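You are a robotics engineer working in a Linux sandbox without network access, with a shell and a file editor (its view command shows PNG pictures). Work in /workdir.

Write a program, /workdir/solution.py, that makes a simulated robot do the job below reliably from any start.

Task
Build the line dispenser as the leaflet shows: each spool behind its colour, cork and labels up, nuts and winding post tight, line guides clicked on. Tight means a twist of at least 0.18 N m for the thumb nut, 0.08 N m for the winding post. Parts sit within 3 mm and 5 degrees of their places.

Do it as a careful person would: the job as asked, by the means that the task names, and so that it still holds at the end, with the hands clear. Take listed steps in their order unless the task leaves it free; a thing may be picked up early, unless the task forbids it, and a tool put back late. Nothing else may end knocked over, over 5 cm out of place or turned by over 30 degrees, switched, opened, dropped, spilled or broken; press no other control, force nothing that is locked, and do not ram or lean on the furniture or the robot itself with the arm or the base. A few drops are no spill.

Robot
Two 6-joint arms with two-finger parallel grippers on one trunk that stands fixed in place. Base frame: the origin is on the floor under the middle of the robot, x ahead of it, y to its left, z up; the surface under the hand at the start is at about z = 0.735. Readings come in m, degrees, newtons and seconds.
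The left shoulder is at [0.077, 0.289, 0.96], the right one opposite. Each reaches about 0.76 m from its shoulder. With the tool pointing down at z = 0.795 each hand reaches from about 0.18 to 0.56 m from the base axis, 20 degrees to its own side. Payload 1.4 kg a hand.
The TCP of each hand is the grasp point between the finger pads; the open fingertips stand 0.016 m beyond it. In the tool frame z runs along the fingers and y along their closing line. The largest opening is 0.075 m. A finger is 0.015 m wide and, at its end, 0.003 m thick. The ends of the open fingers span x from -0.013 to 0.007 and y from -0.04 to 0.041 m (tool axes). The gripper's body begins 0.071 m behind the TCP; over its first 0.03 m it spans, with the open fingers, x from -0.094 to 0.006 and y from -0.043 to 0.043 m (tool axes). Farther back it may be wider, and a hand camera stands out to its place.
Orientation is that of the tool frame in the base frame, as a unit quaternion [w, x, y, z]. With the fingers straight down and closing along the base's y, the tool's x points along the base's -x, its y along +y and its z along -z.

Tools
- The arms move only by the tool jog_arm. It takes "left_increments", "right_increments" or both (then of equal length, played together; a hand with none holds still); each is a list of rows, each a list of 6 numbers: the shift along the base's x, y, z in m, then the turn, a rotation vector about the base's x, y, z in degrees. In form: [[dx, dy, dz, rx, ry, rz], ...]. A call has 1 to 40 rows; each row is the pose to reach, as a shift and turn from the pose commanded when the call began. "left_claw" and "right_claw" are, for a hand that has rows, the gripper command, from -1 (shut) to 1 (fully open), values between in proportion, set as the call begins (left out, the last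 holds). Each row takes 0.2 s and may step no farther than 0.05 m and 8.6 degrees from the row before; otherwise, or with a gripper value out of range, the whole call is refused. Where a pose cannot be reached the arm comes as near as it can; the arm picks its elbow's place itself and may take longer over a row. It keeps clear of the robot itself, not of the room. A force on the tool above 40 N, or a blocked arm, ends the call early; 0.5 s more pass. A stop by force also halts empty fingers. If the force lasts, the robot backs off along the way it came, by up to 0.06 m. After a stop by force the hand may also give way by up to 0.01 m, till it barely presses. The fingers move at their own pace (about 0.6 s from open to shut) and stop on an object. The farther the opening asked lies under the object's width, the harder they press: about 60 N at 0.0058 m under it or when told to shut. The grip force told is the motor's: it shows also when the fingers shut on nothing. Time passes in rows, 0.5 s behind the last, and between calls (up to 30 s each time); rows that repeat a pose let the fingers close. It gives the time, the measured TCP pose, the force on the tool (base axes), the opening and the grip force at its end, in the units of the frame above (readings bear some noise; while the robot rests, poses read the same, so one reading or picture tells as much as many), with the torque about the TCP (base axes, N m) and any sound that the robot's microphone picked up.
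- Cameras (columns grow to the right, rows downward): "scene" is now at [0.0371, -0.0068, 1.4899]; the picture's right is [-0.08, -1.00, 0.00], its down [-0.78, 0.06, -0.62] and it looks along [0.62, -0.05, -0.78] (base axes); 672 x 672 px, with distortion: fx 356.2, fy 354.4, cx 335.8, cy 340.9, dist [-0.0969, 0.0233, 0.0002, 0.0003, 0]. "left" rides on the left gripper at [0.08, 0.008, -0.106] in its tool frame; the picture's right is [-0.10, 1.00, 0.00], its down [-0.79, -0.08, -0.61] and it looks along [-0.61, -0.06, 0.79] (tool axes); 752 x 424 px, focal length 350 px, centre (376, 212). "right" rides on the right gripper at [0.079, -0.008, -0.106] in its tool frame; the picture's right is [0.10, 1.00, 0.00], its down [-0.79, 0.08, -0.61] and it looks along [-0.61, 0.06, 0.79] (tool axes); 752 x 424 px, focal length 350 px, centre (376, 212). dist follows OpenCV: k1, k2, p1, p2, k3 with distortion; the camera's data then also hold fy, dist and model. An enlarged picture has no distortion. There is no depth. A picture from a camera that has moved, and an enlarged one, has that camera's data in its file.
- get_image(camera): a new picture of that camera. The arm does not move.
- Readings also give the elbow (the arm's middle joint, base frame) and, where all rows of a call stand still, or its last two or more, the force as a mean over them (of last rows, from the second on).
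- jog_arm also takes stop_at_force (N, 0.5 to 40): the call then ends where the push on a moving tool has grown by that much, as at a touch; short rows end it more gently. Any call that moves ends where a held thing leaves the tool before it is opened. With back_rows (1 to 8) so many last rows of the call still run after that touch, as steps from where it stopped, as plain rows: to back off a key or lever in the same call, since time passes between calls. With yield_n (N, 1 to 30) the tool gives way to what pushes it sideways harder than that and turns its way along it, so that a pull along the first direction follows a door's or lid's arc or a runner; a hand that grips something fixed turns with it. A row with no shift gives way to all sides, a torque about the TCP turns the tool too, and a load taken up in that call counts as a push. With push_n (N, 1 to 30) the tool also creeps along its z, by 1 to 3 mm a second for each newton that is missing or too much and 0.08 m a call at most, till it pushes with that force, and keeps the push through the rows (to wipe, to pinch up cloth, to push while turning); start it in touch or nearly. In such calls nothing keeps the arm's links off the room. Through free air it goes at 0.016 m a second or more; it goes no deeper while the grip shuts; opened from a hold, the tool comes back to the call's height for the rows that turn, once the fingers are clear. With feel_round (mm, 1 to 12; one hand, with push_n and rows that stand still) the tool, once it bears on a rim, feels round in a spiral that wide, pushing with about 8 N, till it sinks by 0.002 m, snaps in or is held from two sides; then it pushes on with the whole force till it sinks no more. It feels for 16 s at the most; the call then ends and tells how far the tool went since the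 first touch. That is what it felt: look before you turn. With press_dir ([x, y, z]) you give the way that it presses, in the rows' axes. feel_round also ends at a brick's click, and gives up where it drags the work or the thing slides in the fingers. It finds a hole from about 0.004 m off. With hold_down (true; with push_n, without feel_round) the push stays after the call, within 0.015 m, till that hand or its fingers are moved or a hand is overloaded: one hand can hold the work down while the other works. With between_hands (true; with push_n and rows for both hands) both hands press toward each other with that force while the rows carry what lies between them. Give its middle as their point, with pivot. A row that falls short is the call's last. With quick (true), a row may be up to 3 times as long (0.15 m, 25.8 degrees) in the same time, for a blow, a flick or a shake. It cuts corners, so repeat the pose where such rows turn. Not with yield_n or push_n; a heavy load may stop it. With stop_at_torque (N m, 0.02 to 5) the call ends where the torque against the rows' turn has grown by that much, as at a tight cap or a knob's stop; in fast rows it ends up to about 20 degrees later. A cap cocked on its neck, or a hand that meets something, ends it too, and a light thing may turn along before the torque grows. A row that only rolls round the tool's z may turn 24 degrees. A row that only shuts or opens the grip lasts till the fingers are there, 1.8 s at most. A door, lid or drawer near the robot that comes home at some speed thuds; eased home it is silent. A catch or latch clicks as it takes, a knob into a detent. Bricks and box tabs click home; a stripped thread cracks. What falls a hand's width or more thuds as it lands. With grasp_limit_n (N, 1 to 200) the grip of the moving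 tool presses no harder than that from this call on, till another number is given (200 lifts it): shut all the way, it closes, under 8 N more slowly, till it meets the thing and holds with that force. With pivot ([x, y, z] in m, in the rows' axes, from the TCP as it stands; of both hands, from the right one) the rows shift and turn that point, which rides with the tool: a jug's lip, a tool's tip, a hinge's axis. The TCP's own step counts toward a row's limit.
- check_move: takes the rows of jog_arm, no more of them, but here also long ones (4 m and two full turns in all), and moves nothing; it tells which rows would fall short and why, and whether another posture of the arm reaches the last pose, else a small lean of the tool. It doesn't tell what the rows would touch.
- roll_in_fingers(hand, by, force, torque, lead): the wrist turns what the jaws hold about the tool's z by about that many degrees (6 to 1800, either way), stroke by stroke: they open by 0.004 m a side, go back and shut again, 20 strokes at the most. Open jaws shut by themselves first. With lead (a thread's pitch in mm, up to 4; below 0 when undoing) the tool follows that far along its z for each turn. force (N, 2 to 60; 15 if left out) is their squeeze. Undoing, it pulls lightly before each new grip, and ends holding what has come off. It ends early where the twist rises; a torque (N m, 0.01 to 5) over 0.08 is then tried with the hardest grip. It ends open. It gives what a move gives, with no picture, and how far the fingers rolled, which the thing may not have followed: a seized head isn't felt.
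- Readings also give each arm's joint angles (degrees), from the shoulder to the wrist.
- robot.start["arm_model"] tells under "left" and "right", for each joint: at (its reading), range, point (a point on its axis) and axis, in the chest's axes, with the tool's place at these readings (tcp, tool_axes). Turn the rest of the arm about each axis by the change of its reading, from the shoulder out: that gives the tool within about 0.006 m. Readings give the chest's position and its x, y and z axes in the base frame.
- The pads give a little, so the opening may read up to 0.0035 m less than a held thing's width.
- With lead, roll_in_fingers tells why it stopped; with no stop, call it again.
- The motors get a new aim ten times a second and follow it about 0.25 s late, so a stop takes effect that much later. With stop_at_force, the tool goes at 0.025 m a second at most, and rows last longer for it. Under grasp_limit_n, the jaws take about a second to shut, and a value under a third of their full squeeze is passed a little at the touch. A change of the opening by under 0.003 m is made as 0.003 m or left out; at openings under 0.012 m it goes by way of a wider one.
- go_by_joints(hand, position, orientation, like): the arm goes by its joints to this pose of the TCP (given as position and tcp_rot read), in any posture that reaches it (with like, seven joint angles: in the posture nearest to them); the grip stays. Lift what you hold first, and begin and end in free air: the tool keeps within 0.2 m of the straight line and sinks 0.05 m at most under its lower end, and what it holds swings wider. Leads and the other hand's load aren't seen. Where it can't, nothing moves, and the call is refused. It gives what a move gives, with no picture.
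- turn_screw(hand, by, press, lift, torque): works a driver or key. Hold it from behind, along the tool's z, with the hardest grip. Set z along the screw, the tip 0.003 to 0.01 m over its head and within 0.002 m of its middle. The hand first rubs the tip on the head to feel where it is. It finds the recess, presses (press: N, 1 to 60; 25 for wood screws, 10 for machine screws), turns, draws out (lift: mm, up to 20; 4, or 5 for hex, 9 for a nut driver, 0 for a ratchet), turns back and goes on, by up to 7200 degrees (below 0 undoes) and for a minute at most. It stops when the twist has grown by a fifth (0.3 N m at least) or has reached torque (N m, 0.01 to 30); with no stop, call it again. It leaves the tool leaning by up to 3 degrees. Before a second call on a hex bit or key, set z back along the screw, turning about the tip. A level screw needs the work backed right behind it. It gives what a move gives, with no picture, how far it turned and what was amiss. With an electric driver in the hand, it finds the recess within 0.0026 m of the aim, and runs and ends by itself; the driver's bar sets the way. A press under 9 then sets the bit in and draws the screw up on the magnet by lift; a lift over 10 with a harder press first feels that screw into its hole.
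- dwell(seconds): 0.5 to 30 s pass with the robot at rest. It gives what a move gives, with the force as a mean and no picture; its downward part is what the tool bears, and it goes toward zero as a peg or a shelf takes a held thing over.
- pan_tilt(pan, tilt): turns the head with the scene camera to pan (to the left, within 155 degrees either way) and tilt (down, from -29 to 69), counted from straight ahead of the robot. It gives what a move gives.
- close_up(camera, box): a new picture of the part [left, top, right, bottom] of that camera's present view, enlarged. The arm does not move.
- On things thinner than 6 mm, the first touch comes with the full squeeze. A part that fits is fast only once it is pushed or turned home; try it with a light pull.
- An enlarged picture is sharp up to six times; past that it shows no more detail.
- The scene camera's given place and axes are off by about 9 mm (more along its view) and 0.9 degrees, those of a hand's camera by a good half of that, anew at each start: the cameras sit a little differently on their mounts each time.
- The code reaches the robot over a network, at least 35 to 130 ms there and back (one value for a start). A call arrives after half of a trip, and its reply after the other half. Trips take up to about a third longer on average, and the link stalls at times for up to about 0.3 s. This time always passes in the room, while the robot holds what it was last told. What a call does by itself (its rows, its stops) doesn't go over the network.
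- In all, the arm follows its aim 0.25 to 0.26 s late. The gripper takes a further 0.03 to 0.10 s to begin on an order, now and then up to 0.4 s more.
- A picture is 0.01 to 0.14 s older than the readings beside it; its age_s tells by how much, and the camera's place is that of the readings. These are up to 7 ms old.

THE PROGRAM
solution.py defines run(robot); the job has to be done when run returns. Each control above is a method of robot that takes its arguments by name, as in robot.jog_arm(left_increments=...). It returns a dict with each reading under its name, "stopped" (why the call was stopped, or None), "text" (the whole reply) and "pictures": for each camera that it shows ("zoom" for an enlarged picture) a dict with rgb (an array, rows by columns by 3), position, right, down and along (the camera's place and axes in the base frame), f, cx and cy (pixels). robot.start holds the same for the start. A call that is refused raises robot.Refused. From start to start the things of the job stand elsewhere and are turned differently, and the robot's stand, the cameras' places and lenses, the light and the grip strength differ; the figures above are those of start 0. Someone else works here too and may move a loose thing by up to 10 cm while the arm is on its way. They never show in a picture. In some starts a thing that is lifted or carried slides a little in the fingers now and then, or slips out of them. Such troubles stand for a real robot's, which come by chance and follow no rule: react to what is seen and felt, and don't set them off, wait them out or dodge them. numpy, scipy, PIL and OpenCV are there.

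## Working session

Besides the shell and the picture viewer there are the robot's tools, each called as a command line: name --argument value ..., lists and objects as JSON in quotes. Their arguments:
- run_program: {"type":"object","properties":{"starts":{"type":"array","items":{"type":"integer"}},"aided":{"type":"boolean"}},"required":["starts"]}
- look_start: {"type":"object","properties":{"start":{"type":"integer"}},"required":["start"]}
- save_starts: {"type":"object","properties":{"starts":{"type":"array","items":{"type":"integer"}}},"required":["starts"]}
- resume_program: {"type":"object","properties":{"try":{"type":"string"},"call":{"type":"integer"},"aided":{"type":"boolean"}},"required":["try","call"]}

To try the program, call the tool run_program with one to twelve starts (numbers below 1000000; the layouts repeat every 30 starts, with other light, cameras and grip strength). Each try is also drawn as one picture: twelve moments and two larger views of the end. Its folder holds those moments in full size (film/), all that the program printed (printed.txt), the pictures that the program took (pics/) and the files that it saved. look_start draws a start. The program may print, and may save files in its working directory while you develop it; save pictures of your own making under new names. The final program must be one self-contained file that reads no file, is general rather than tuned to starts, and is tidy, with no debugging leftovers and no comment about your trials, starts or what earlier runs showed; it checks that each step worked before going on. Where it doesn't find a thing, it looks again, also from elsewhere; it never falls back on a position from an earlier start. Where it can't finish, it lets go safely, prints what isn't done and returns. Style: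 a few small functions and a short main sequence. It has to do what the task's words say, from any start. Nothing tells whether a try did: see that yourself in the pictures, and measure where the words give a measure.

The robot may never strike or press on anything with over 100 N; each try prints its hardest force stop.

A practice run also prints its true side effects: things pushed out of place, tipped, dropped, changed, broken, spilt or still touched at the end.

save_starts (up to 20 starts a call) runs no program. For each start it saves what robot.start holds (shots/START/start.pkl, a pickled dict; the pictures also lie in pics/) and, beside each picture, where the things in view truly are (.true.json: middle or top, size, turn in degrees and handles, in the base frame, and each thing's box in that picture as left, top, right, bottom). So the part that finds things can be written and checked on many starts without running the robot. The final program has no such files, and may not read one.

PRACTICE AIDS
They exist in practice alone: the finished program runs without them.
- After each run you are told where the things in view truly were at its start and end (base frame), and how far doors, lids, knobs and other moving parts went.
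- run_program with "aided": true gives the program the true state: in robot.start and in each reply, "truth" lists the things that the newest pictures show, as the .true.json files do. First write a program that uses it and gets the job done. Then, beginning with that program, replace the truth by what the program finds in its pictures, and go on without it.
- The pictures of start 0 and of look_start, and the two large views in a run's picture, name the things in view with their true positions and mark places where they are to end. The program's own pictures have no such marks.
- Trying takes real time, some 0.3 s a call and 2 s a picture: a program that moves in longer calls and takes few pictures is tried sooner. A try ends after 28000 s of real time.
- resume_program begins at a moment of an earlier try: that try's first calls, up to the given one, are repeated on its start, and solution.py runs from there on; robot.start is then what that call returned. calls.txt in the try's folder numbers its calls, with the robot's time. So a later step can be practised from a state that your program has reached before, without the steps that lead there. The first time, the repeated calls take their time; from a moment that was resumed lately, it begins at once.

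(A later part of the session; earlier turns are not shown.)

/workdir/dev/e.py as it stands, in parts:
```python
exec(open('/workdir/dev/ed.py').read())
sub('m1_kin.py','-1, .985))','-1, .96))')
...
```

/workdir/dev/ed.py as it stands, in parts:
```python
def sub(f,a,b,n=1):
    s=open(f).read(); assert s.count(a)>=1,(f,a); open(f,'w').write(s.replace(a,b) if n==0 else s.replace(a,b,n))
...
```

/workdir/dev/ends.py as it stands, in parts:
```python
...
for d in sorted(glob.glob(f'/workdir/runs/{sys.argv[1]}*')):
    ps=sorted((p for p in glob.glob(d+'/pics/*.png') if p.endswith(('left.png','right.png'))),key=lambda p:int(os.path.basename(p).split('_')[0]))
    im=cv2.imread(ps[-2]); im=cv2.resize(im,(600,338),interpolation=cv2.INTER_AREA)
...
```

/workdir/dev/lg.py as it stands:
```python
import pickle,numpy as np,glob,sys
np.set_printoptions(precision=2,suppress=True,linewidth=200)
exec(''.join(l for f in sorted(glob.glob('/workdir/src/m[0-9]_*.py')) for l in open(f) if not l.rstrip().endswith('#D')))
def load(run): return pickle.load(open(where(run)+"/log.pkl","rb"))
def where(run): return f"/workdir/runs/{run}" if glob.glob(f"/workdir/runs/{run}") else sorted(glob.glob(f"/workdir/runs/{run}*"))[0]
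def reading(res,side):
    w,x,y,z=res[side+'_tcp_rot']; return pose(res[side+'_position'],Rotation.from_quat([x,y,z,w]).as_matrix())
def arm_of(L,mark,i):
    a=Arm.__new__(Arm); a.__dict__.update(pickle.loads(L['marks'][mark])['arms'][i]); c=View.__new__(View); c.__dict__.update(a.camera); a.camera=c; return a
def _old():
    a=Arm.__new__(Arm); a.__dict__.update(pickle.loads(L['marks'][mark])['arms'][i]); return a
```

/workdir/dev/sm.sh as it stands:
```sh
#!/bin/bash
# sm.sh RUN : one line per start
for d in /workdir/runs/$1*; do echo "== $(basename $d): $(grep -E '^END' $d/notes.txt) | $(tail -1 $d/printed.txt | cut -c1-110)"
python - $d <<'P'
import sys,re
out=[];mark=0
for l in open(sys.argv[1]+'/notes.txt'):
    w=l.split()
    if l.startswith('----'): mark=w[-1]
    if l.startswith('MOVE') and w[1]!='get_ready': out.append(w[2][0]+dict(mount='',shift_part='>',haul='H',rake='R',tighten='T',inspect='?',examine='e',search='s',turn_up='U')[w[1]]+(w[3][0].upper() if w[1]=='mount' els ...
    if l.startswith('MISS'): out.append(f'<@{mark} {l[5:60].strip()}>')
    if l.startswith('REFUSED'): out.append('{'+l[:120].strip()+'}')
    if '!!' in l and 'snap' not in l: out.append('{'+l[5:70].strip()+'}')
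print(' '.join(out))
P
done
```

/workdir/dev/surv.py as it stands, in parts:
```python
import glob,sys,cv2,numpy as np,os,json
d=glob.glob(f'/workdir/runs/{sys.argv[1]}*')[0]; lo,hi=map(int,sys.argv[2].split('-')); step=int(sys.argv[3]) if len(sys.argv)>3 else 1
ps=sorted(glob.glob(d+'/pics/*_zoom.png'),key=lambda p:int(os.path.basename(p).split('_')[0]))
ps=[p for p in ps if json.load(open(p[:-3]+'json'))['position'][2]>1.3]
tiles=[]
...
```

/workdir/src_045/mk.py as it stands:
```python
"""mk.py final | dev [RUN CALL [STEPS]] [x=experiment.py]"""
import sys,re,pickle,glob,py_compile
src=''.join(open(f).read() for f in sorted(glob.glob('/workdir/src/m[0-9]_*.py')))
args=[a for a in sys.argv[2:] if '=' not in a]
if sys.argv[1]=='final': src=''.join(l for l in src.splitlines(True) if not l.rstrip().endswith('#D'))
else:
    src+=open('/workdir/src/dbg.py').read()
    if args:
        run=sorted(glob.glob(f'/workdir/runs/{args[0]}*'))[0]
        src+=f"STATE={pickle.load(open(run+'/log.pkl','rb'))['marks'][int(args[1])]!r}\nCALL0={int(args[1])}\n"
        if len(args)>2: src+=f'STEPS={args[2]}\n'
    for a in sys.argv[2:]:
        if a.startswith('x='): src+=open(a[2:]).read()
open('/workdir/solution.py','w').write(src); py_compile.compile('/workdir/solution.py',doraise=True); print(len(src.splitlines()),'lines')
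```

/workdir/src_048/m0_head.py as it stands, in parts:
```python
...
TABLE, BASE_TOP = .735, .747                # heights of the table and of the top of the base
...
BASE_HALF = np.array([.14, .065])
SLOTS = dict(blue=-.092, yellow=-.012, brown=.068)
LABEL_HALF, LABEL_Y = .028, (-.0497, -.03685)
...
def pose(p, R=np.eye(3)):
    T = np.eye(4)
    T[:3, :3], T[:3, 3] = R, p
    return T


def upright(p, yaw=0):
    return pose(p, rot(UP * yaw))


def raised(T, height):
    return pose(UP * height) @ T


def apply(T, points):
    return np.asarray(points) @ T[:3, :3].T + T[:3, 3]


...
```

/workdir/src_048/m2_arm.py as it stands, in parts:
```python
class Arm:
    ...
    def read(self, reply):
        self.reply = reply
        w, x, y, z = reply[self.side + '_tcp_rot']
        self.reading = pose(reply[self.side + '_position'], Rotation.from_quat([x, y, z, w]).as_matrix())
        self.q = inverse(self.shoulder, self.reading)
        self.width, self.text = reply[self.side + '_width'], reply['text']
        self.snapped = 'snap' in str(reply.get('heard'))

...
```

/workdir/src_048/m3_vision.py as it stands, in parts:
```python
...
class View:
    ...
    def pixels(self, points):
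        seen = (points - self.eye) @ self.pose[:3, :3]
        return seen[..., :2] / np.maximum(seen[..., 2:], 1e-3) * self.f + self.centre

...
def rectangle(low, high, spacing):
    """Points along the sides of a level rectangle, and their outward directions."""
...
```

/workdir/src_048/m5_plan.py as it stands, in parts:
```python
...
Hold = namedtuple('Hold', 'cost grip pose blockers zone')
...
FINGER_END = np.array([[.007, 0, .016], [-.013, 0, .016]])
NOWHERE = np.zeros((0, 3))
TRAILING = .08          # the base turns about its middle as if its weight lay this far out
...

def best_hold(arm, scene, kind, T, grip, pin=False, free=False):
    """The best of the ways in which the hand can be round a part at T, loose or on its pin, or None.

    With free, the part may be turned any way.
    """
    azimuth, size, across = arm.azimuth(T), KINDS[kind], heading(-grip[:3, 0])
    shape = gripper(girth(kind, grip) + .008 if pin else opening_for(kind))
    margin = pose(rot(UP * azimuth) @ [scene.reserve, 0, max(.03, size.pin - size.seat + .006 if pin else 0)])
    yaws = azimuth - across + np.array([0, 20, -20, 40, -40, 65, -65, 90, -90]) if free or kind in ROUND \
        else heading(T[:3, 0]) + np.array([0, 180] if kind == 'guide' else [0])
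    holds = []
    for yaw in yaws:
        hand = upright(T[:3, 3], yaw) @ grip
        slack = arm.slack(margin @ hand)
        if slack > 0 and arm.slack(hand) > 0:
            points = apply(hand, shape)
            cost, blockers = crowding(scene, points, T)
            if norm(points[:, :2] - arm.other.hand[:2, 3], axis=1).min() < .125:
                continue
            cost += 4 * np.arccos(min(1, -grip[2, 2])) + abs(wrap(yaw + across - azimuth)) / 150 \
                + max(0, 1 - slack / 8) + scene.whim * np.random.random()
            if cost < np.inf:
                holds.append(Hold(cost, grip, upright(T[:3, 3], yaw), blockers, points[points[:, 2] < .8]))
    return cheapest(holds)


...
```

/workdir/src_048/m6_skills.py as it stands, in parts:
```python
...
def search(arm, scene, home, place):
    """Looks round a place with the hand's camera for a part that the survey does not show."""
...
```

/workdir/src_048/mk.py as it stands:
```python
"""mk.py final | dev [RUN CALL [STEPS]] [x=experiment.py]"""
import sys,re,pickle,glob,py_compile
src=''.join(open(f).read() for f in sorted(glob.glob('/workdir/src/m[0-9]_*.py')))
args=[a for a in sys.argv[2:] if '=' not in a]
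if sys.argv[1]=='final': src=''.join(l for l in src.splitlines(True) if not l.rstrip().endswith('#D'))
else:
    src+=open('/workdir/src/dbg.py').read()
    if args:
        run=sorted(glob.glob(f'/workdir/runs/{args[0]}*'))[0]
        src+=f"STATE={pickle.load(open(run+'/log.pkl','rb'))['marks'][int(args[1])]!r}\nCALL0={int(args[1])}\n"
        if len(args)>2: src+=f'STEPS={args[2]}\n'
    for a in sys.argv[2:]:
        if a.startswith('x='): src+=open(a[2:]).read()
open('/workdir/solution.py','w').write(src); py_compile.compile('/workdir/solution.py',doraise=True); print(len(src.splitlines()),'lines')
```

View /workdir/pics/a.png

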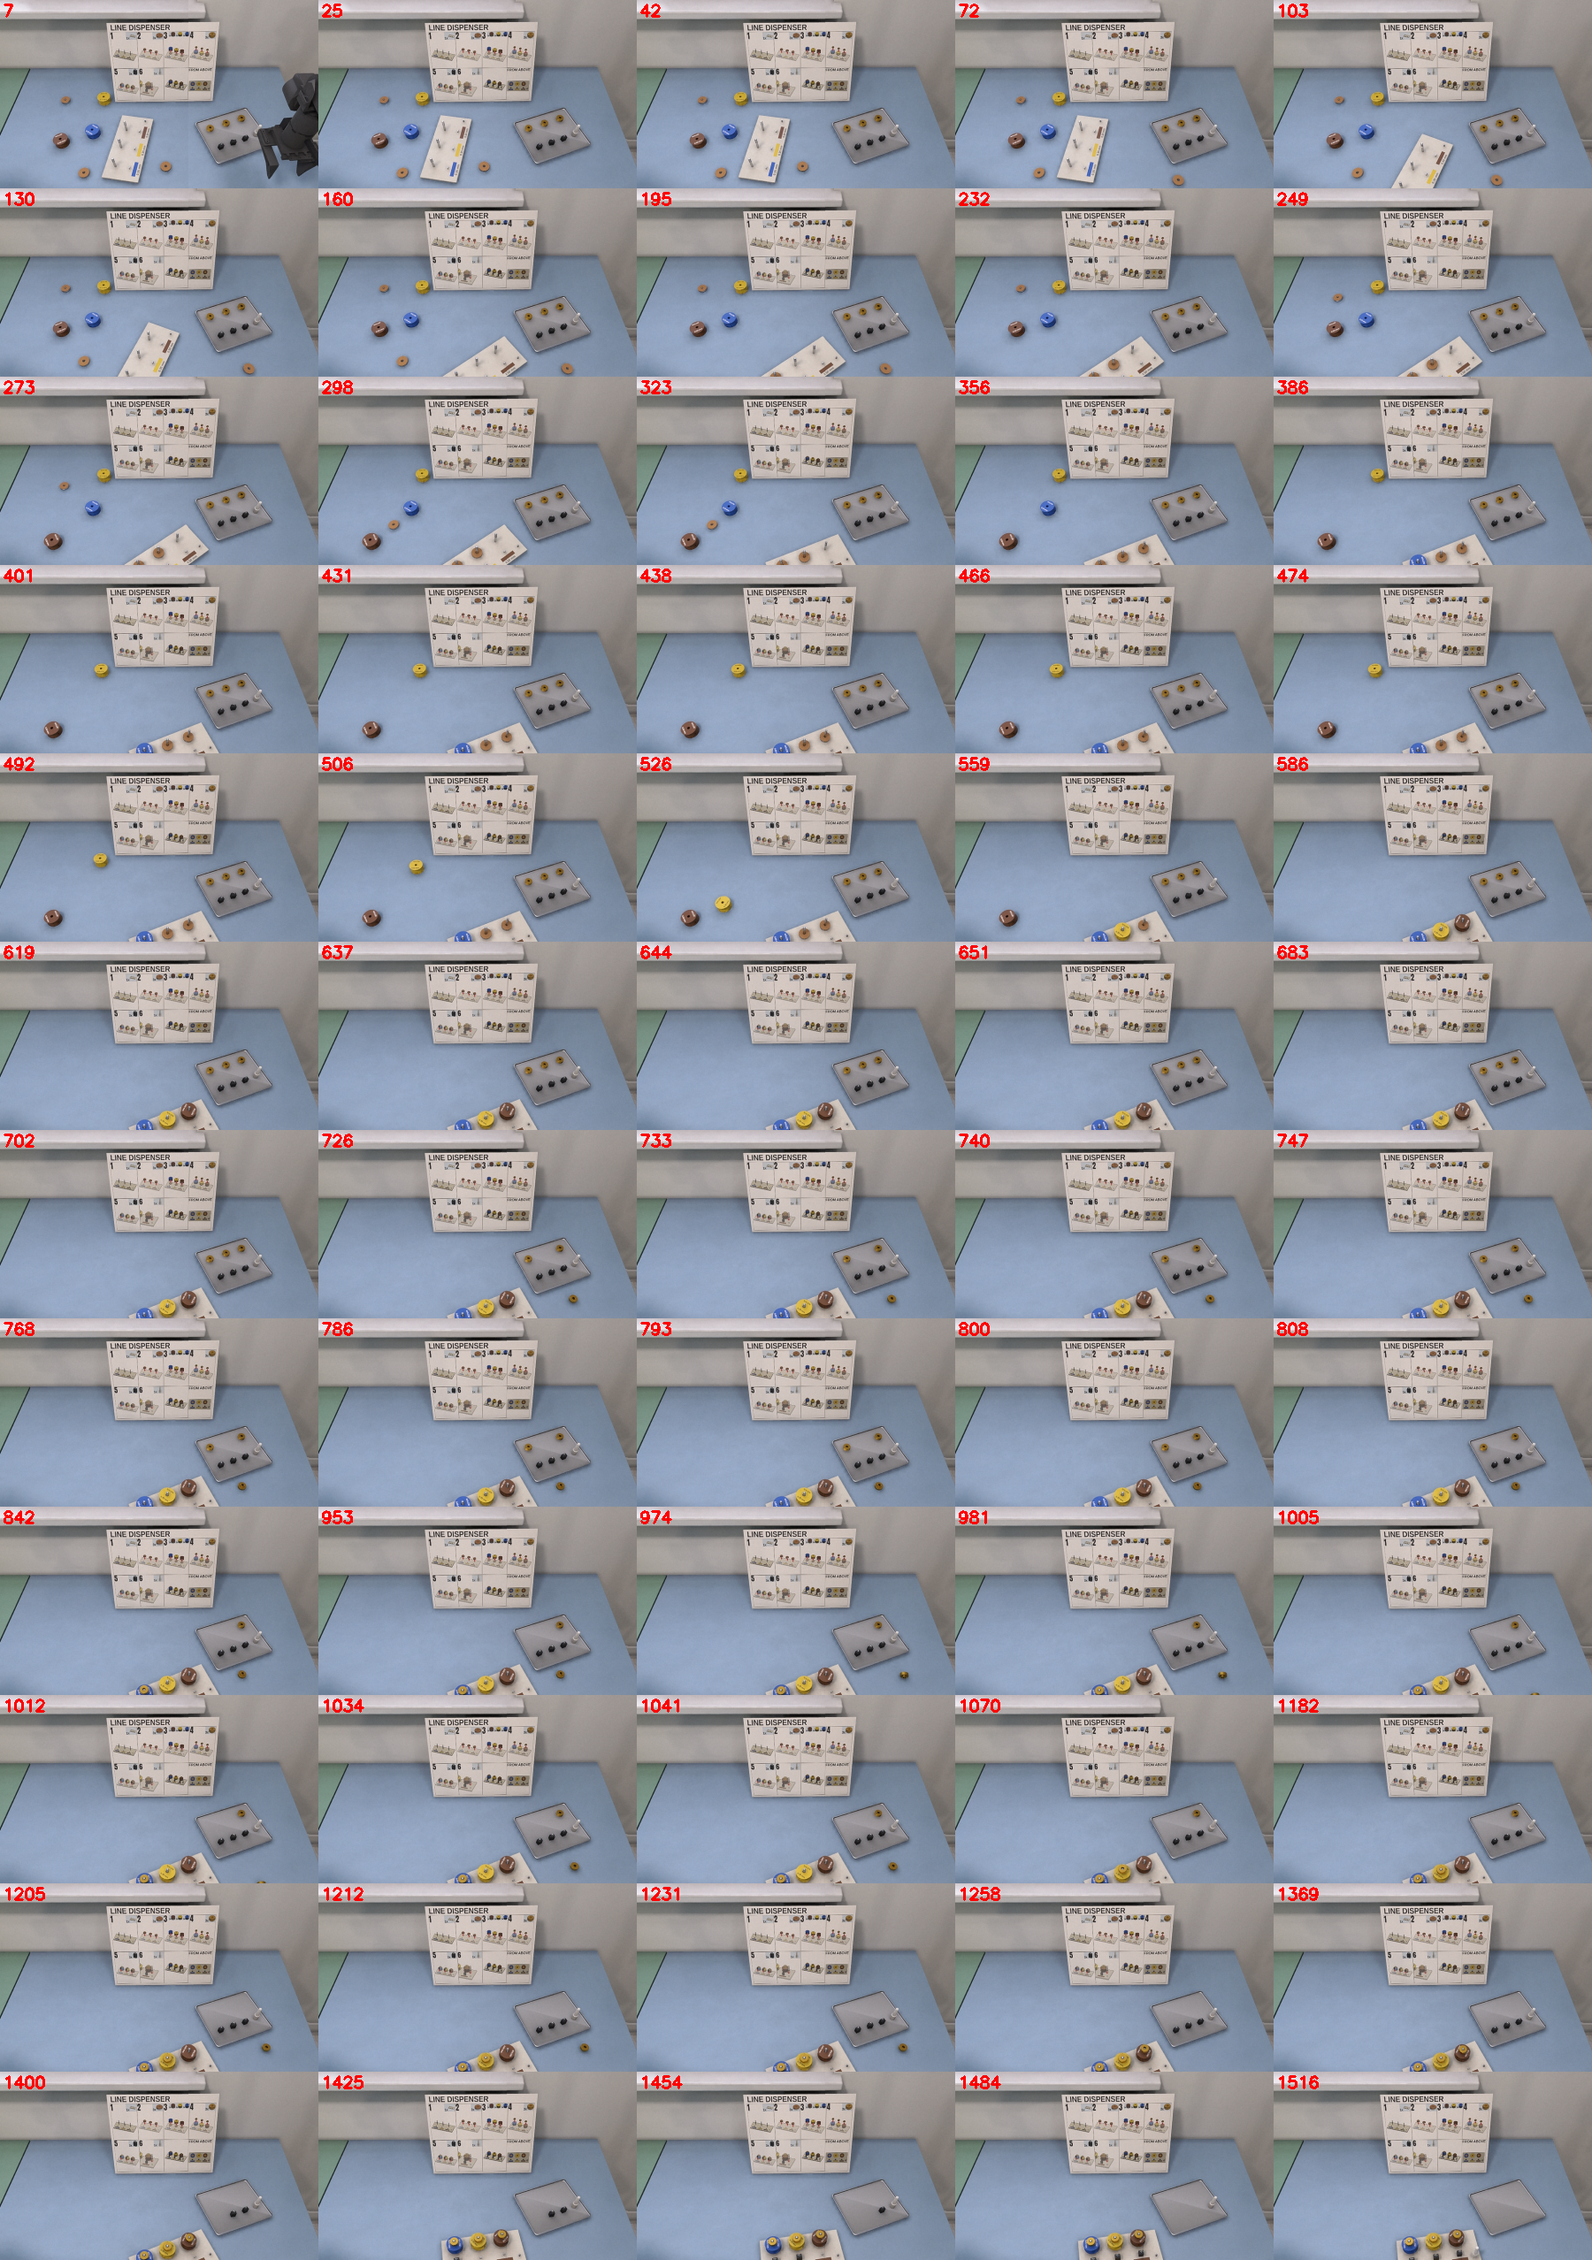

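```bash
cd /workdir; cat > dev/hp.py <<'E'
import glob,sys,cv2,numpy as np,os,json
d=glob.glob(f'/workdir/runs/{sys.argv[1]}*')[0]; lo,hi=map(int,sys.argv[2].split('-')); w=int(sys.argv[3]) if len(sys.argv)>3 else 300
ps=sorted(glob.glob(d+'/pics/*.png'),key=lambda p:int(os.path.basename(p).split('_')[0])); tiles=[]; h=w*424//752
for p in ps:
    n=int(os.path.basename(p).split('_')[0])
    if not lo<=n<=hi or json.load(open(p[:-3]+'json'))['position'][2]>1.3: continue
    im=cv2.imread(p); s=h/im.shape[0]; im=cv2.resize(im,None,fx=s,fy=s,interpolation=cv2.INTER_AREA); t=np.zeros((h,w,3),np.uint8); t[:im.shape[0],:min(w,im.shape[1])]=im[:h,:w]
    cv2.putText(t,os.path.basename(p)[:-4][:6],(3,16),0,.55,(0,0,255),2); tiles.append(t)
c=1800//w
while len(tiles)%c: tiles.append(tiles[0]*0)
cv2.imwrite('/workdir/pics/a.png',np.vstack([np.hstack(tiles[i:i+c]) for i in range(0,len(tiles),c)])); print(len(tiles))
E
python dev/hp.py 049_start445 586-745
```

```text
42
```

View /workdir/pics/a.png

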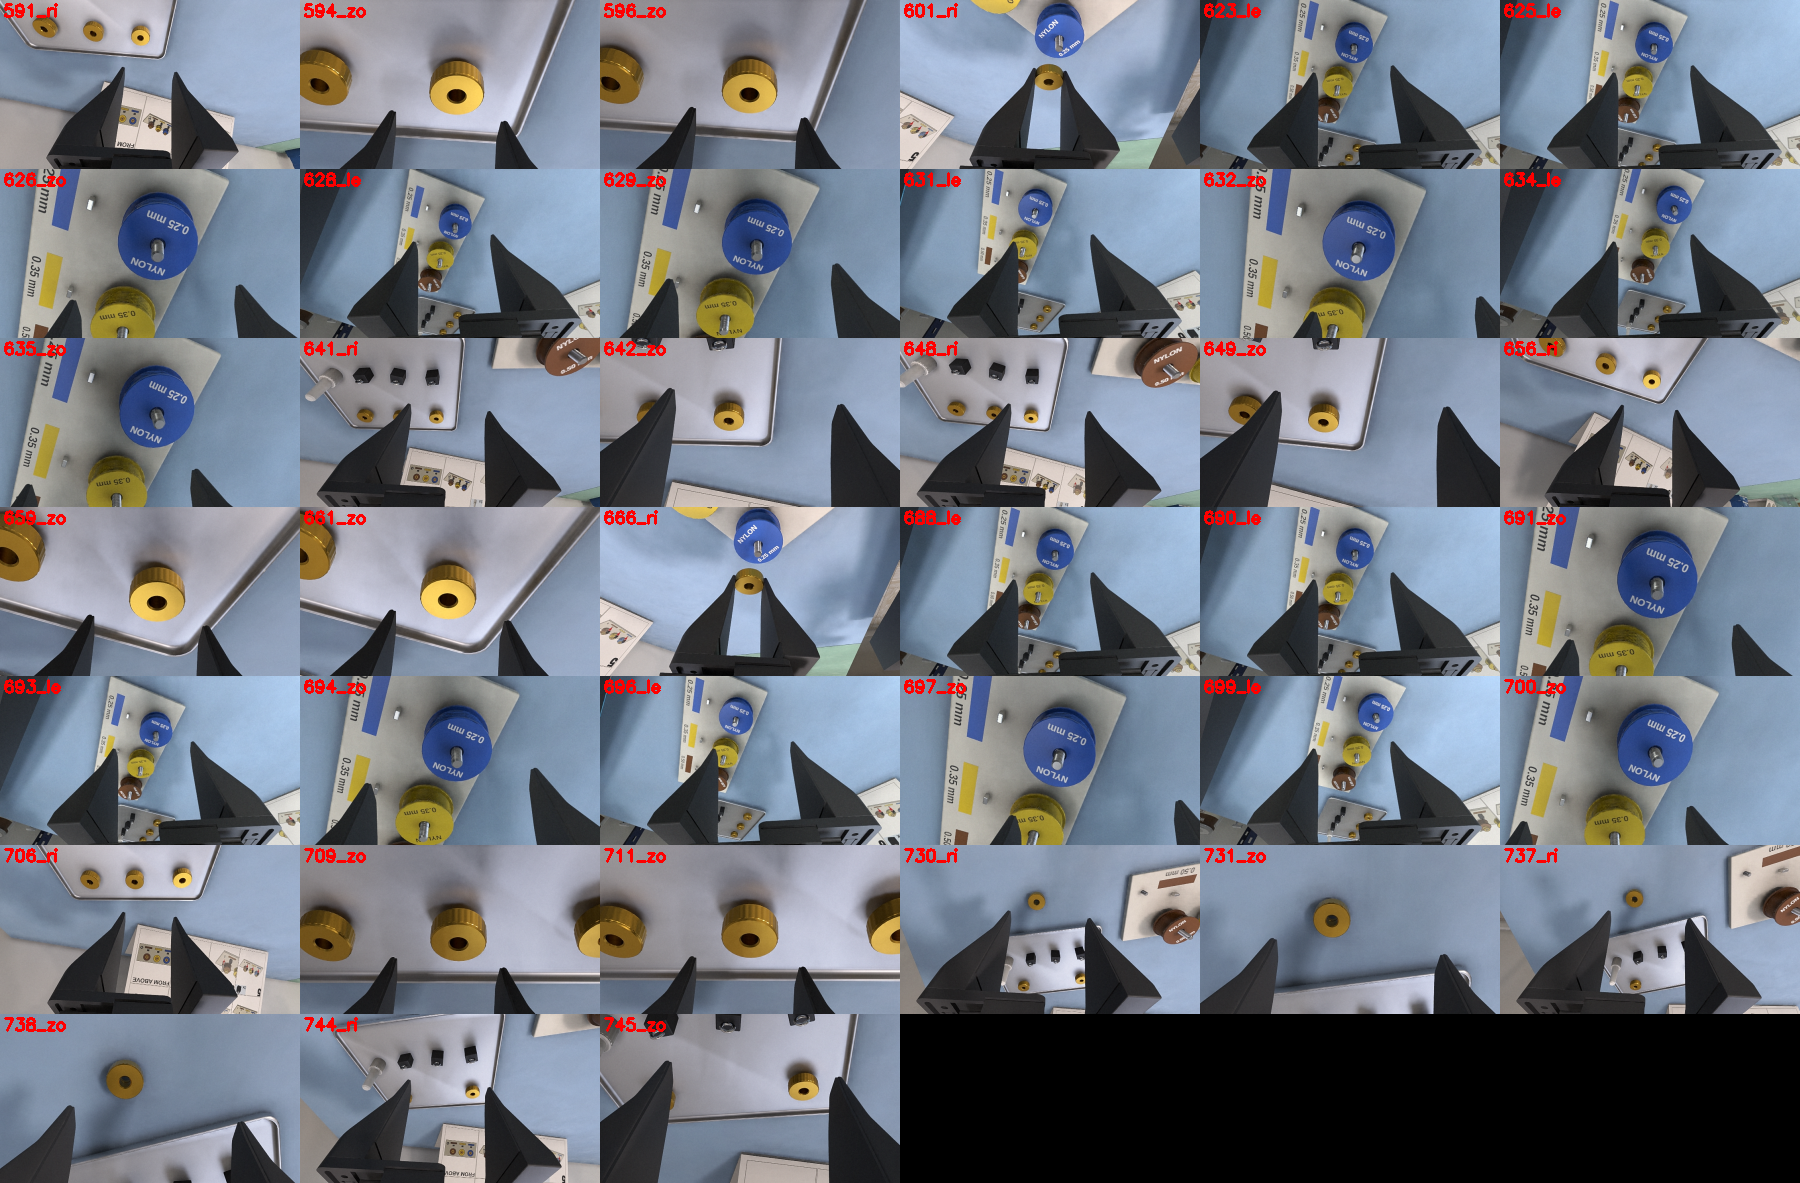

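```bash
cd /workdir; grep -h "^MISS" runs/04[038]*/notes.txt | cut -c1-90 | sed -E 's/row [0-9]+ \([a-z]+ hand\)//' | sort | uniq -c | sort -rn; cat > dev/st10.py <<'E'
exec(open('/workdir/dev/lg.py').read())
import re,json
PTS=np.vstack([rectangle(-BASE_HALF,BASE_HALF,.01)[0]]+[rectangle((x-LABEL_HALF,LABEL_Y[0]),(x+LABEL_HALF,LABEL_Y[1]),.005)[0] for x in SLOTS.values()])
def vis(P,f,c,T):
    seen=(apply(T,PTS)-P[:3,3])@P[:3,:3]; px=seen[:,:2]/np.maximum(seen[:,2:],1e-3)*f+c
    ok=(px>5).all(1)&(px<(747,419)).all(1)&(px[:,1]<170+abs(px[:,0]-376)*.6)
    return ok[:76].sum(),ok[76:].sum()
rows=[]
for d in sorted(sum((glob.glob(f'/workdir/runs/{p}*') for p in sys.argv[1:]),[])):
    L=pickle.load(open(d+'/log.pkl','rb'))
    segs=open(d+'/notes.txt').read().split('---- mark '); marks=[int(s.split()[0]) for s in segs[1:]]+[10**9]
    for k,s in enumerate(segs[1:]):
        m=re.search(r'MOVE (mount|tighten) (\w+) (\w+)',s)
        bs=[x for x in L['kept'] if marks[k]<x['call']<=marks[k+1] and x['kind']=='base']
        if not m or not bs: continue
        b=bs[1] if len(bs)>1 and m[1]=='mount' else bs[0]; v=vis(b['pose'],b['f'],b['centre'],b['T'] if b['n']>25 else b['guess'])
        rows.append((b['n'],*v,m[1],m[3],m[2],d[-3:],marks[k],s.count('lined'),s.count('felt'),'MISS' in s))
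print(len(PTS),len(rows))
rows.sort(key=lambda r:r[0])
for r in rows[:25]: print(r)
for nm in('mount','tighten'):
    R=np.array([r[:3] for r in rows if r[3]==nm]); print(nm,np.percentile(R,[0,1,5,25,50],axis=0).T,np.corrcoef(R[:,0],R[:,1]+R[:,2])[0,1])
for n in (601,666):
    j=json.load(open(f'/workdir/runs/049_start445/pics/{n}_right.json')); P=pose(j['position'],np.transpose([j[k] for k in('right','down','along')]))
    print(vis(P,350,np.array([376,212]),upright([.375,.015,BASE_TOP],-55)))
E
python dev/st10.py 040 043 048
```

```text
     18 MISS stopped in : the arm was blocked; the commanded pose is now the mea
     10 MISS the hand does not come to rest in its place
      7 MISS the spool is not where it was
      5 MISS the disc is not where it was
      5 MISS it has slipped out of the fingers
      4 MISS stopped in : the force on the tool passed its limit at 40 N (the re
      2 MISS the spool does not go onto its pin
      2 MISS the guide does not go onto its pin
      2 MISS the base is not where it was
      1 MISS the spool is upside down
      1 MISS the spool is not on its pin
      1 MISS the post is not between the fingers
      1 MISS the nut is not where it was
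      1 MISS the disc has the wrong colour
      1 MISS stopped in : the force on the tool passed its limit at 40 N (the rea
      1 MISS stopped in : the arm was blocked (hand on something outside); the co
      1 MISS something is in the way beside the spindle
      1 MISS no spool is to be seen
      1 MISS a pose is out of reach
160 563
(np.int64(23), np.int64(19), np.int64(4), 'mount', 'nut', 'right', '429', 337, 0, 0, True)
(np.int64(24), np.int64(22), np.int64(4), 'mount', 'nut', 'right', '325', 425, 0, 0, True)
(np.int64(33), np.int64(31), np.int64(1), 'mount', 'nut', 'left', '432', 367, 1, 0, False)
(np.int64(37), np.int64(42), np.int64(0), 'mount', 'spool', 'left', '421', 223, 1, 0, False)
(np.int64(40), np.int64(37), np.int64(0), 'mount', 'spool', 'left', '432', 311, 1, 0, False)
(np.int64(41), np.int64(26), np.int64(11), 'mount', 'nut', 'right', '325', 485, 1, 0, False)
(np.int64(41), np.int64(22), np.int64(11), 'mount', 'nut', 'right', '429', 393, 1, 1, False)
(np.int64(49), np.int64(29), np.int64(6), 'mount', 'nut', 'left', '421', 275, 1, 0, False)
(np.int64(49), np.int64(38), np.int64(2), 'tighten', 'nut', 'left', '432', 400, 0, 0, False)
(np.int64(50), np.int64(22), np.int64(16), 'mount', 'nut', 'right', '420', 381, 1, 0, False)
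(np.int64(52), np.int64(37), np.int64(4), 'tighten', 'nut', 'left', '421', 304, 0, 0, False)
(np.int64(53), np.int64(28), np.int64(6), 'mount', 'disc', 'right', '425', 132, 1, 0, False)
(np.int64(54), np.int64(43), np.int64(0), 'tighten', 'nut', 'left', '432', 707, 0, 0, False)
(np.int64(57), np.int64(31), np.int64(3), 'mount', 'disc', 'left', '432', 60, 1, 0, False)
(np.int64(57), np.int64(30), np.int64(3), 'mount', 'spool', 'left', '432', 252, 1, 0, False)
(np.int64(58), np.int64(37), np.int64(2), 'mount', 'spool', 'left', '343', 322, 1, 0, False)
(np.int64(58), np.int64(31), np.int64(4), 'mount', 'spool', 'left', '421', 142, 1, 0, False)
(np.int64(58), np.int64(42), np.int64(6), 'mount', 'nut', 'left', '421', 434, 1, 0, False)
(np.int64(58), np.int64(44), np.int64(2), 'mount', 'spool', 'left', '432', 279, 1, 0, False)
(np.int64(59), np.int64(45), np.int64(1), 'tighten', 'nut', 'left', '432', 544, 0, 0, False)
(np.int64(60), np.int64(23), np.int64(19), 'mount', 'nut', 'right', '423', 405, 1, 0, False)
(np.int64(61), np.int64(36), np.int64(7), 'mount', 'spool', 'left', '334', 375, 1, 0, False)
(np.int64(61), np.int64(45), np.int64(3), 'tighten', 'nut', 'left', '421', 467, 0, 0, False)
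(np.int64(61), np.int64(37), np.int64(0), 'mount', 'disc', 'left', '432', 223, 1, 0, False)
(np.int64(63), np.int64(38), np.int64(0), 'mount', 'disc', 'left', '427', 246, 1, 0, False)
mount [[ 23.    40.33  66.65 116.5  162.  ]
 [ 18.    20.33  23.    28.    34.  ]
 [  0.     0.     6.    28.    50.  ]] 0.7957608698107738
tighten [[ 49.    52.56  72.4  165.   203.  ]
 [ 30.    30.28  34.    40.    45.  ]
 [  0.     1.28  10.8   43.    59.  ]] 0.5860428915267867
(np.int64(31), np.int64(22))
(np.int64(31), np.int64(20))
```

```bash
cd /workdir/src; python - <<'E'
exec(open('/workdir/dev/ed.py').read())
sub('m5_plan.py','''def best_hold(''','''def blindness(arm, base, hand):
    """From 0 to 1: how little of the base's rim and labels the camera sees past the fingers from this pose."""
    u, v = (arm.camera.pixels(apply(inv(hand) @ base, LANDMARKS)) - arm.camera.centre).T / arm.camera.f
    seen = (abs(u) < 1.05) & (abs(v) < .59) & (v < .6 * abs(u) - .12)
    return max(0, 1 - seen.sum() / 50)


def best_hold(''')
sub('m5_plan.py','''NOWHERE = np''','''LANDMARKS = np.vstack([rectangle(-BASE_HALF, BASE_HALF, .01)[0]] + [
    rectangle((x - LABEL_HALF, LABEL_Y[0]), (x + LABEL_HALF, LABEL_Y[1]), .005)[0] for x in SLOTS.values()])
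NOWHERE = np''')
sub('m5_plan.py','''            if cost < np.inf:
                holds.append(Hold(''','''            if pin:
                cost += 3 * blindness(arm, scene.base, raised(hand, size.pin - size.seat + .006))
            if cost < np.inf:
                holds.append(Hold(''')
E
python mk.py dev
```

```text
1878 lines
```

run_program --starts '[445,447,449,452,429,432]'

```text
start 445: the program ran to its end; ended at 2104 s after 1142 calls; force stops 0; side effects: none; picture: runs/050_start445/film.png
truly, at the start (base frame, m): dispenser base middle [0.492, 0.137, 0.769], turned -9.0 degrees; brake disc middle [0.384, 0.289, 0.74], turned 130.0 degrees; suture spool middle [0.556, 0.284, 0.749], turned -122.0 degrees; brake disc middle [0.729, 0.432, 0.74], turned 132.0 degrees; suture spool middle [0.728, 0.263, 0.749], turned -87.0 degrees; brake disc middle [0.407, 0.002, 0.74], turned -141.0 degrees; suture spool middle [0.514, 0.396, 0.749], turned -59.0 degrees; thumb nut middle [0.57, -0.174, 0.747], turned 20.0 degrees; line guide middle [0.485, -0.206, 0.755], turned -62.0 degrees; thumb nut middle [0.594, -0.24, 0.747], turned 20.0 degrees; line guide middle [0.503, -0.255, 0.755], turned -82.0 degrees; thumb nut middle [0.618, -0.306, 0.747], turned 20.0 degrees; line guide middle [0.521, -0.303, 0.755], turned -65.0 degrees; winding post middle [0.544, -0.349, 0.77], turned 20.0 degrees; fittings tray middle [0.549, -0.262, 0.74], turned -70.0 degrees
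truly, at the end (base frame, m): dispenser base middle [0.372, 0.02, 0.769], turned -73.0 degrees; suture spool middle [0.372, 0.117, 0.771], turned -175.0 degrees; suture spool middle [0.396, 0.04, 0.771], turned -163.0 degrees; suture spool middle [0.419, -0.036, 0.771], turned 145.0 degrees; thumb nut middle [0.373, 0.117, 0.793], turned -21.0 degrees; line guide middle [0.323, 0.101, 0.763], turned -73.0 degrees; thumb nut middle [0.396, 0.04, 0.793], turned 21.0 degrees; line guide middle [0.346, 0.025, 0.763], turned -73.0 degrees; thumb nut middle [0.419, -0.037, 0.793], turned 18.0 degrees; line guide middle [0.369, -0.052, 0.763], turned 107.0 degrees; winding post middle [0.373, -0.105, 0.778], turned -37.0 degrees
The line dispenser is built.

start 447: the program ran to its end; ended at 1855 s after 1043 calls; force stops 0; side effects: none; picture: runs/050_start447/film.png
truly, at the start (base frame, m): dispenser base middle [0.511, 0.057, 0.769], turned 1.0 degrees; brake disc middle [0.295, 0.376, 0.74], turned 46.0 degrees; suture spool middle [0.633, 0.37, 0.749], turned 87.0 degrees; brake disc middle [0.605, 0.223, 0.74], turned -37.0 degrees; suture spool middle [0.756, 0.423, 0.749], turned -62.0 degrees; brake disc middle [0.437, 0.223, 0.74], turned 121.0 degrees; suture spool middle [0.425, 0.375, 0.749], turned -31.0 degrees; thumb nut middle [0.59, -0.129, 0.747], turned -4.0 degrees; line guide middle [0.5, -0.122, 0.755], turned -86.0 degrees; thumb nut middle [0.585, -0.199, 0.747], turned -4.0 degrees; line guide middle [0.496, -0.174, 0.755], turned -106.0 degrees; thumb nut middle [0.58, -0.268, 0.747], turned -4.0 degrees; line guide middle [0.493, -0.226, 0.755], turned -89.0 degrees; winding post middle [0.494, -0.277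, 0.77], turned -4.0 degrees; fittings tray middle [0.535, -0.2, 0.74], turned -94.0 degrees
truly, at the end (base frame, m): dispenser base middle [0.326, -0.052, 0.769], turned 90.0 degrees; suture spool middle [0.298, -0.143, 0.771], turned 106.0 degrees; suture spool middle [0.298, -0.064, 0.771], turned 111.0 degrees; suture spool middle [0.299, 0.017, 0.771], turned -135.0 degrees; thumb nut middle [0.299, 0.016, 0.793], turned 13.0 degrees; line guide middle [0.35, -0.144, 0.763], turned -91.0 degrees; thumb nut middle [0.298, -0.064, 0.793], turned 12.0 degrees; line guide middle [0.35, -0.064, 0.763], turned -91.0 degrees; thumb nut middle [0.298, -0.144, 0.793], turned -81.0 degrees; line guide middle [0.351, 0.016, 0.763], turned -91.0 degrees; winding post middle [0.363, 0.068, 0.778], turned 5.0 degrees; fittings tray middle [0.535, -0.2, 0.74], turned -94.0 degrees; tissue box middle [0.257, -0.835, 0.886], turned 176.0 degrees
The line dispenser is built.

start 449: the program ran to its end; ended at 1997 s after 1120 calls; force stops 0; side effects: none; picture: runs/050_start449/film.png
truly, at the start (base frame, m): dispenser base middle [0.601, -0.072, 0.769], turned -92.0 degrees; brake disc middle [0.473, -0.075, 0.74], turned 176.0 degrees; suture spool middle [0.463, 0.149, 0.749], turned -101.0 degrees; brake disc middle [0.413, 0.063, 0.74], turned 45.0 degrees; suture spool middle [0.608, 0.244, 0.749], turned -78.0 degrees; brake disc middle [0.486, 0.053, 0.74], turned -158.0 degrees; suture spool middle [0.518, 0.296, 0.749], turned -46.0 degrees; thumb nut middle [0.461, -0.206, 0.747], turned -1.0 degrees; line guide middle [0.371, -0.204, 0.755], turned -83.0 degrees; thumb nut middle [0.46, -0.276, 0.747], turned -1.0 degrees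; line guide middle [0.37, -0.256, 0.755], turned -103.0 degrees; thumb nut middle [0.459, -0.346, 0.747], turned -1.0 degrees; line guide middle [0.37, -0.308, 0.755], turned -86.0 degrees; winding post middle [0.374, -0.359, 0.77], turned -1.0 degrees; fittings tray middle [0.41, -0.28, 0.74], turned -91.0 degrees
truly, at the end (base frame, m): dispenser base middle [0.392, 0.025, 0.769], turned -101.0 degrees; suture spool middle [0.437, 0.11, 0.771], turned -94.0 degrees; suture spool middle [0.421, 0.031, 0.771], turned -158.0 degrees; suture spool middle [0.407, -0.047, 0.771], turned -145.0 degrees; thumb nut middle [0.437, 0.11, 0.793], turned 124.0 degrees; line guide middle [0.386, 0.12, 0.763], turned -101.0 degrees; thumb nut middle [0.422, 0.031, 0.793], turned 113.0 degrees; line guide middle [0.371, 0.041, 0.763], turned -101.0 degrees; thumb nut middle [0.406, -0.047, 0.793], turned 27.0 degrees; line guide middle [0.355, -0.037, 0.763], turned -101.0 degrees; winding post middle [0.333, -0.086, 0.778], turned 51.0 degrees; fittings tray middle [0.409, -0.28, 0.74], turned -91.0 degrees
The line dispenser is built.

start 452: the program ran to its end; ended at 2229 s after 1255 calls; force stops 0; side effects: none; picture: runs/050_start452/film.png
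truly, at the start (base frame, m): dispenser base middle [0.465, 0.144, 0.769], turned -178.0 degrees; brake disc middle [0.554, 0.426, 0.74], turned -81.0 degrees; suture spool middle [0.576, 0.32, 0.749], turned -113.0 degrees; brake disc middle [0.686, 0.123, 0.74], turned 43.0 degrees; suture spool middle [0.656, 0.376, 0.749], turned -85.0 degrees; brake disc middle [0.409, 0.259, 0.74], turned 73.0 degrees; suture spool middle [0.473, 0.36, 0.749], turned -48.0 degrees; thumb nut middle [0.61, -0.069, 0.747], turned -25.0 degrees; line guide middle [0.529, -0.032, 0.755], turned -107.0 degrees; thumb nut middle [0.581, -0.133, 0.747], turned -25.0 degrees; line guide middle [0.507, -0.079, 0.755], turned -127.0 degrees; thumb nut middle [0.552, -0.197, 0.747], turned -25.0 degrees; line guide middle [0.485, -0.127, 0.755], turned -110.0 degrees; winding post middle [0.469, -0.175, 0.77], turned -25.0 degrees; tissue box middle [0.257, -0.835, 0.886], turned 176.0 degrees
truly, at the end (base frame, m): dispenser base middle [0.368, 0.175, 0.769], turned 114.0 degrees; suture spool middle [0.38, 0.08, 0.771], turned -179.0 degrees; suture spool middle [0.347, 0.153, 0.771], turned -160.0 degrees; suture spool middle [0.315, 0.226, 0.771], turned -113.0 degrees; thumb nut middle [0.315, 0.226, 0.793], turned -83.0 degrees; line guide middle [0.363, 0.247, 0.763], turned -66.0 degrees; thumb nut middle [0.347, 0.153, 0.793], turned -50.0 degrees; line guide middle [0.395, 0.174, 0.763], turned -66.0 degrees; thumb nut middle [0.38, 0.08, 0.793], turned -11.0 degrees; line guide middle [0.427, 0.101, 0.763], turned 114.0 degrees; winding post middle [0.353, 0.299, 0.778], turned 58.0 degrees; tissue box middle [0.257, -0.835, 0.886], turned 176.0 degrees
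The line dispenser is built.

start 429: the program ran to its end; ended at 1659 s after 944 calls; force stops 0; side effects: none; picture: runs/050_start429/film.png
truly, at the start (base frame, m): dispenser base middle [0.497, 0.045, 0.769], turned -88.0 degrees; brake disc middle [0.627, -0.074, 0.74], turned -98.0 degrees; suture spool middle [0.54, 0.329, 0.749], turned -106.0 degrees; brake disc middle [0.547, 0.414, 0.74], turned 177.0 degrees; suture spool middle [0.583, 0.241, 0.749], turned -64.0 degrees; brake disc middle [0.665, 0.056, 0.74], turned -173.0 degrees; suture spool middle [0.41, 0.252, 0.749], turned -52.0 degrees; thumb nut middle [0.496, -0.213, 0.747], turned 3.0 degrees; line guide middle [0.406, -0.217, 0.755], turned -79.0 degrees; thumb nut middle [0.499, -0.283, 0.747], turned 3.0 degrees; line guide middle [0.408, -0.269, 0.755], turned -99.0 degrees; thumb nut middle [0.502, -0.353, 0.747], turned 3.0 degrees; line guide middle [0.411, -0.321, 0.755], turned -82.0 degrees; winding post middle [0.418, -0.372, 0.77], turned 3.0 degrees; fittings tray middle [0.449, -0.29, 0.74], turned -87.0 degrees
truly, at the end (base frame, m): dispenser base middle [0.349, -0.022, 0.769], turned -69.0 degrees; suture spool middle [0.342, 0.075, 0.771], turned -132.0 degrees; suture spool middle [0.371, 0.0, 0.771], turned -106.0 degrees; suture spool middle [0.4, -0.074, 0.771], turned 174.0 degrees; thumb nut middle [0.371, 0.0, 0.793], turned 17.0 degrees; line guide middle [0.293, 0.055, 0.763], turned -69.0 degrees; thumb nut middle [0.342, 0.074, 0.793], turned -32.0 degrees; line guide middle [0.322, -0.019, 0.763], turned -68.0 degrees; thumb nut middle [0.4, -0.075, 0.793], turned 30.0 degrees; line guide middle [0.352, -0.094, 0.763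], turned 111.0 degrees; winding post middle [0.359, -0.147, 0.778], turned 46.0 degrees; fittings tray middle [0.449, -0.29, 0.74], turned -87.0 degrees
The line dispenser is built.

start 432: the program ran to its end; ended at 1930 s after 1079 calls; force stops 0; side effects: none; picture: runs/050_start432/film.png
truly, at the start (base frame, m): dispenser base middle [0.373, 0.159, 0.769], turned -160.0 degrees; brake disc middle [0.636, 0.351, 0.74], turned 10.0 degrees; suture spool middle [0.475, 0.421, 0.749], turned -128.0 degrees; brake disc middle [0.586, 0.262, 0.74], turned 119.0 degrees; suture spool middle [0.636, 0.488, 0.749], turned -114.0 degrees; brake disc middle [0.711, 0.539, 0.74], turned -72.0 degrees; suture spool middle [0.435, 0.563, 0.749], turned -44.0 degrees; thumb nut middle [0.589, -0.096, 0.747], turned -21.0 degrees; line guide middle [0.505, -0.063, 0.755], turned -103.0 degrees; thumb nut middle [0.564, -0.161, 0.747], turned -21.0 degrees; line guide middle [0.486, -0.112, 0.755], turned -123.0 degrees; thumb nut middle [0.538, -0.226, 0.747], turned -21.0 degrees; line guide middle [0.468, -0.16, 0.755], turned -106.0 degrees; winding post middle [0.454, -0.21, 0.77], turned -21.0 degrees; fittings tray middle [0.515, -0.148, 0.74], turned -111.0 degrees
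truly, at the end (base frame, m): dispenser base middle [0.401, 0.077, 0.769], turned -124.0 degrees; suture spool middle [0.476, 0.138, 0.771], turned 138.0 degrees; suture spool middle [0.431, 0.071, 0.771], turned 157.0 degrees; brake disc middle [0.387, 0.005, 0.752], turned -139.0 degrees; suture spool middle [0.387, 0.005, 0.771], turned -159.0 degrees; thumb nut middle [0.387, 0.005, 0.793], turned -19.0 degrees; line guide middle [0.388, 0.101, 0.763], turned 56.0 degrees; thumb nut middle [0.431, 0.071, 0.793], turned 9.0 degrees; line guide middle [0.433, 0.167, 0.763], turned -123.0 degrees; thumb nut middle [0.476, 0.138, 0.793], turned -89.0 degrees; line guide middle [0.343, 0.034, 0.763], turned 56.0 degrees; winding post middle [0.304, -0.002, 0.778], turned 61.0 degrees; fittings tray middle [0.515, -0.148, 0.74], turned -111.0 degrees; tissue box middle [0.207, -0.785, 0.886], turned 176.0 degrees
The line dispenser is built.
```

```bash
cd /workdir; bash dev/sm.sh 050 | sed -E 's/\{[0-9]+ stopped in row 1 \((left|right) hand\): it sank[^}]*\}/~/g' | cut -c1-700; python dev/st10.py 050 | cut -c1-120 | sed 's/np.int64//g' | head -12
```

```text
== 050_start429: END t=1658.5 call=944 pics=216 | The line dispenser is built.
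lHs lHs lD r>d lD l>d lD lS <@207 the spool is not where it was> l?s les lS lS lS rN ~ lTn rN lTn rN rTn rG rG ~ rG ~ rP <@841 the post does not sit in its place> r?p rTp
== 050_start432: END t=1929.6 call=1079 pics=248 | The line dispenser is built.
rHs lD l>d lD l>s lRd l>d lD lS ~ lS lS r>n lN <@352 something is in the way beside the nut> l?n ren r>n lN lTn rN lTn r>n rN lTn r>g lG rG ~ rG rP rTp
== 050_start445: END t=2103.7 call=1142 pics=262 | The line dispenser is built.
r>d lHs r>d lHs lD rD lRd l>s l>d lD lS lRs <@308 the spool is not where it was> les lRs <@328 the hand does not come to rest in its place> les lRs lRs l>s lS lS rN ~ lTn rN lTn r>n rN rTn rG rG ~ rG ~ lHn rP rTp
== 050_start447: END t=1855.1 call=1043 pics=228 | The line dispenser is built.
l>d lHs lHs lD rHs lD lD l>s lS lRs les lUs les lS ~ lS rN rTn rN ~ rTn r>n rN lTn rG rG ~ rG rP lTp
== 050_start449: END t=1997.2 call=1120 pics=232 | The line dispenser is built.
l>d l>s l>d r>d rHs {144 stopped in row 2 (right hand): the arm was blocked; the comma} <@122 stopped in row 2 (right hand): the arm was blocked; the> lHs r>d r>d rHs lHs lD lD rD lS l>s lS lS r>n rHs lN lTn rN lTn rN rTn rG ~ rG ~ rG ~ rP rTp <@1022 the post is not tight> rTp
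== 050_start452: END t=2229.3 call=1255 pics=304 | The line dispenser is built.
l>d lHs lHs lD lD l>d lD lS ~ l>s lS lS rN lTn rep lep lep rep r>n lN lTn r>n lN <@699 the nut does not sit in its place> l?n lTn r>g lG ~ r>g lG l>g lG rUp rep rep rep rep rep rep rep rep lep r>p lP ~ <@1136 the post does not sit in its place> l?p lTp
160 103
((37), (41), (8), 'mount', 'nut', 'right', '445', 478, 2, 2, False)
((50), (39), (2), 'tighten', 'nut', 'left', '432', 449, 0, 0, False)
((52), (44), (0), 'tighten', 'nut', 'left', '432', 753, 0, 0, False)
((55), (37), (12), 'mount', 'nut', 'right', '445', 628, 1, 0, False)
((59), (45), (0), 'tighten', 'nut', 'left', '432', 590, 0, 0, False)
((69), (50), (25), 'mount', 'spool', 'left', '447', 248, 1, 0, False)
((76), (33), (9), 'mount', 'disc', 'left', '449', 269, 1, 0, False)
((85), (30), (20), 'mount', 'spool', 'left', '432', 300, 1, 0, False)
((91), (24), (26), 'mount', 'guide', 'right', '429', 742, 2, 1, False)
((91), (23), (27), 'mount', 'guide', 'right', '429', 813, 1, 1, False)
((91), (38), (13), 'mount', 'spool', 'left', '449', 350, 1, 0, False)
```

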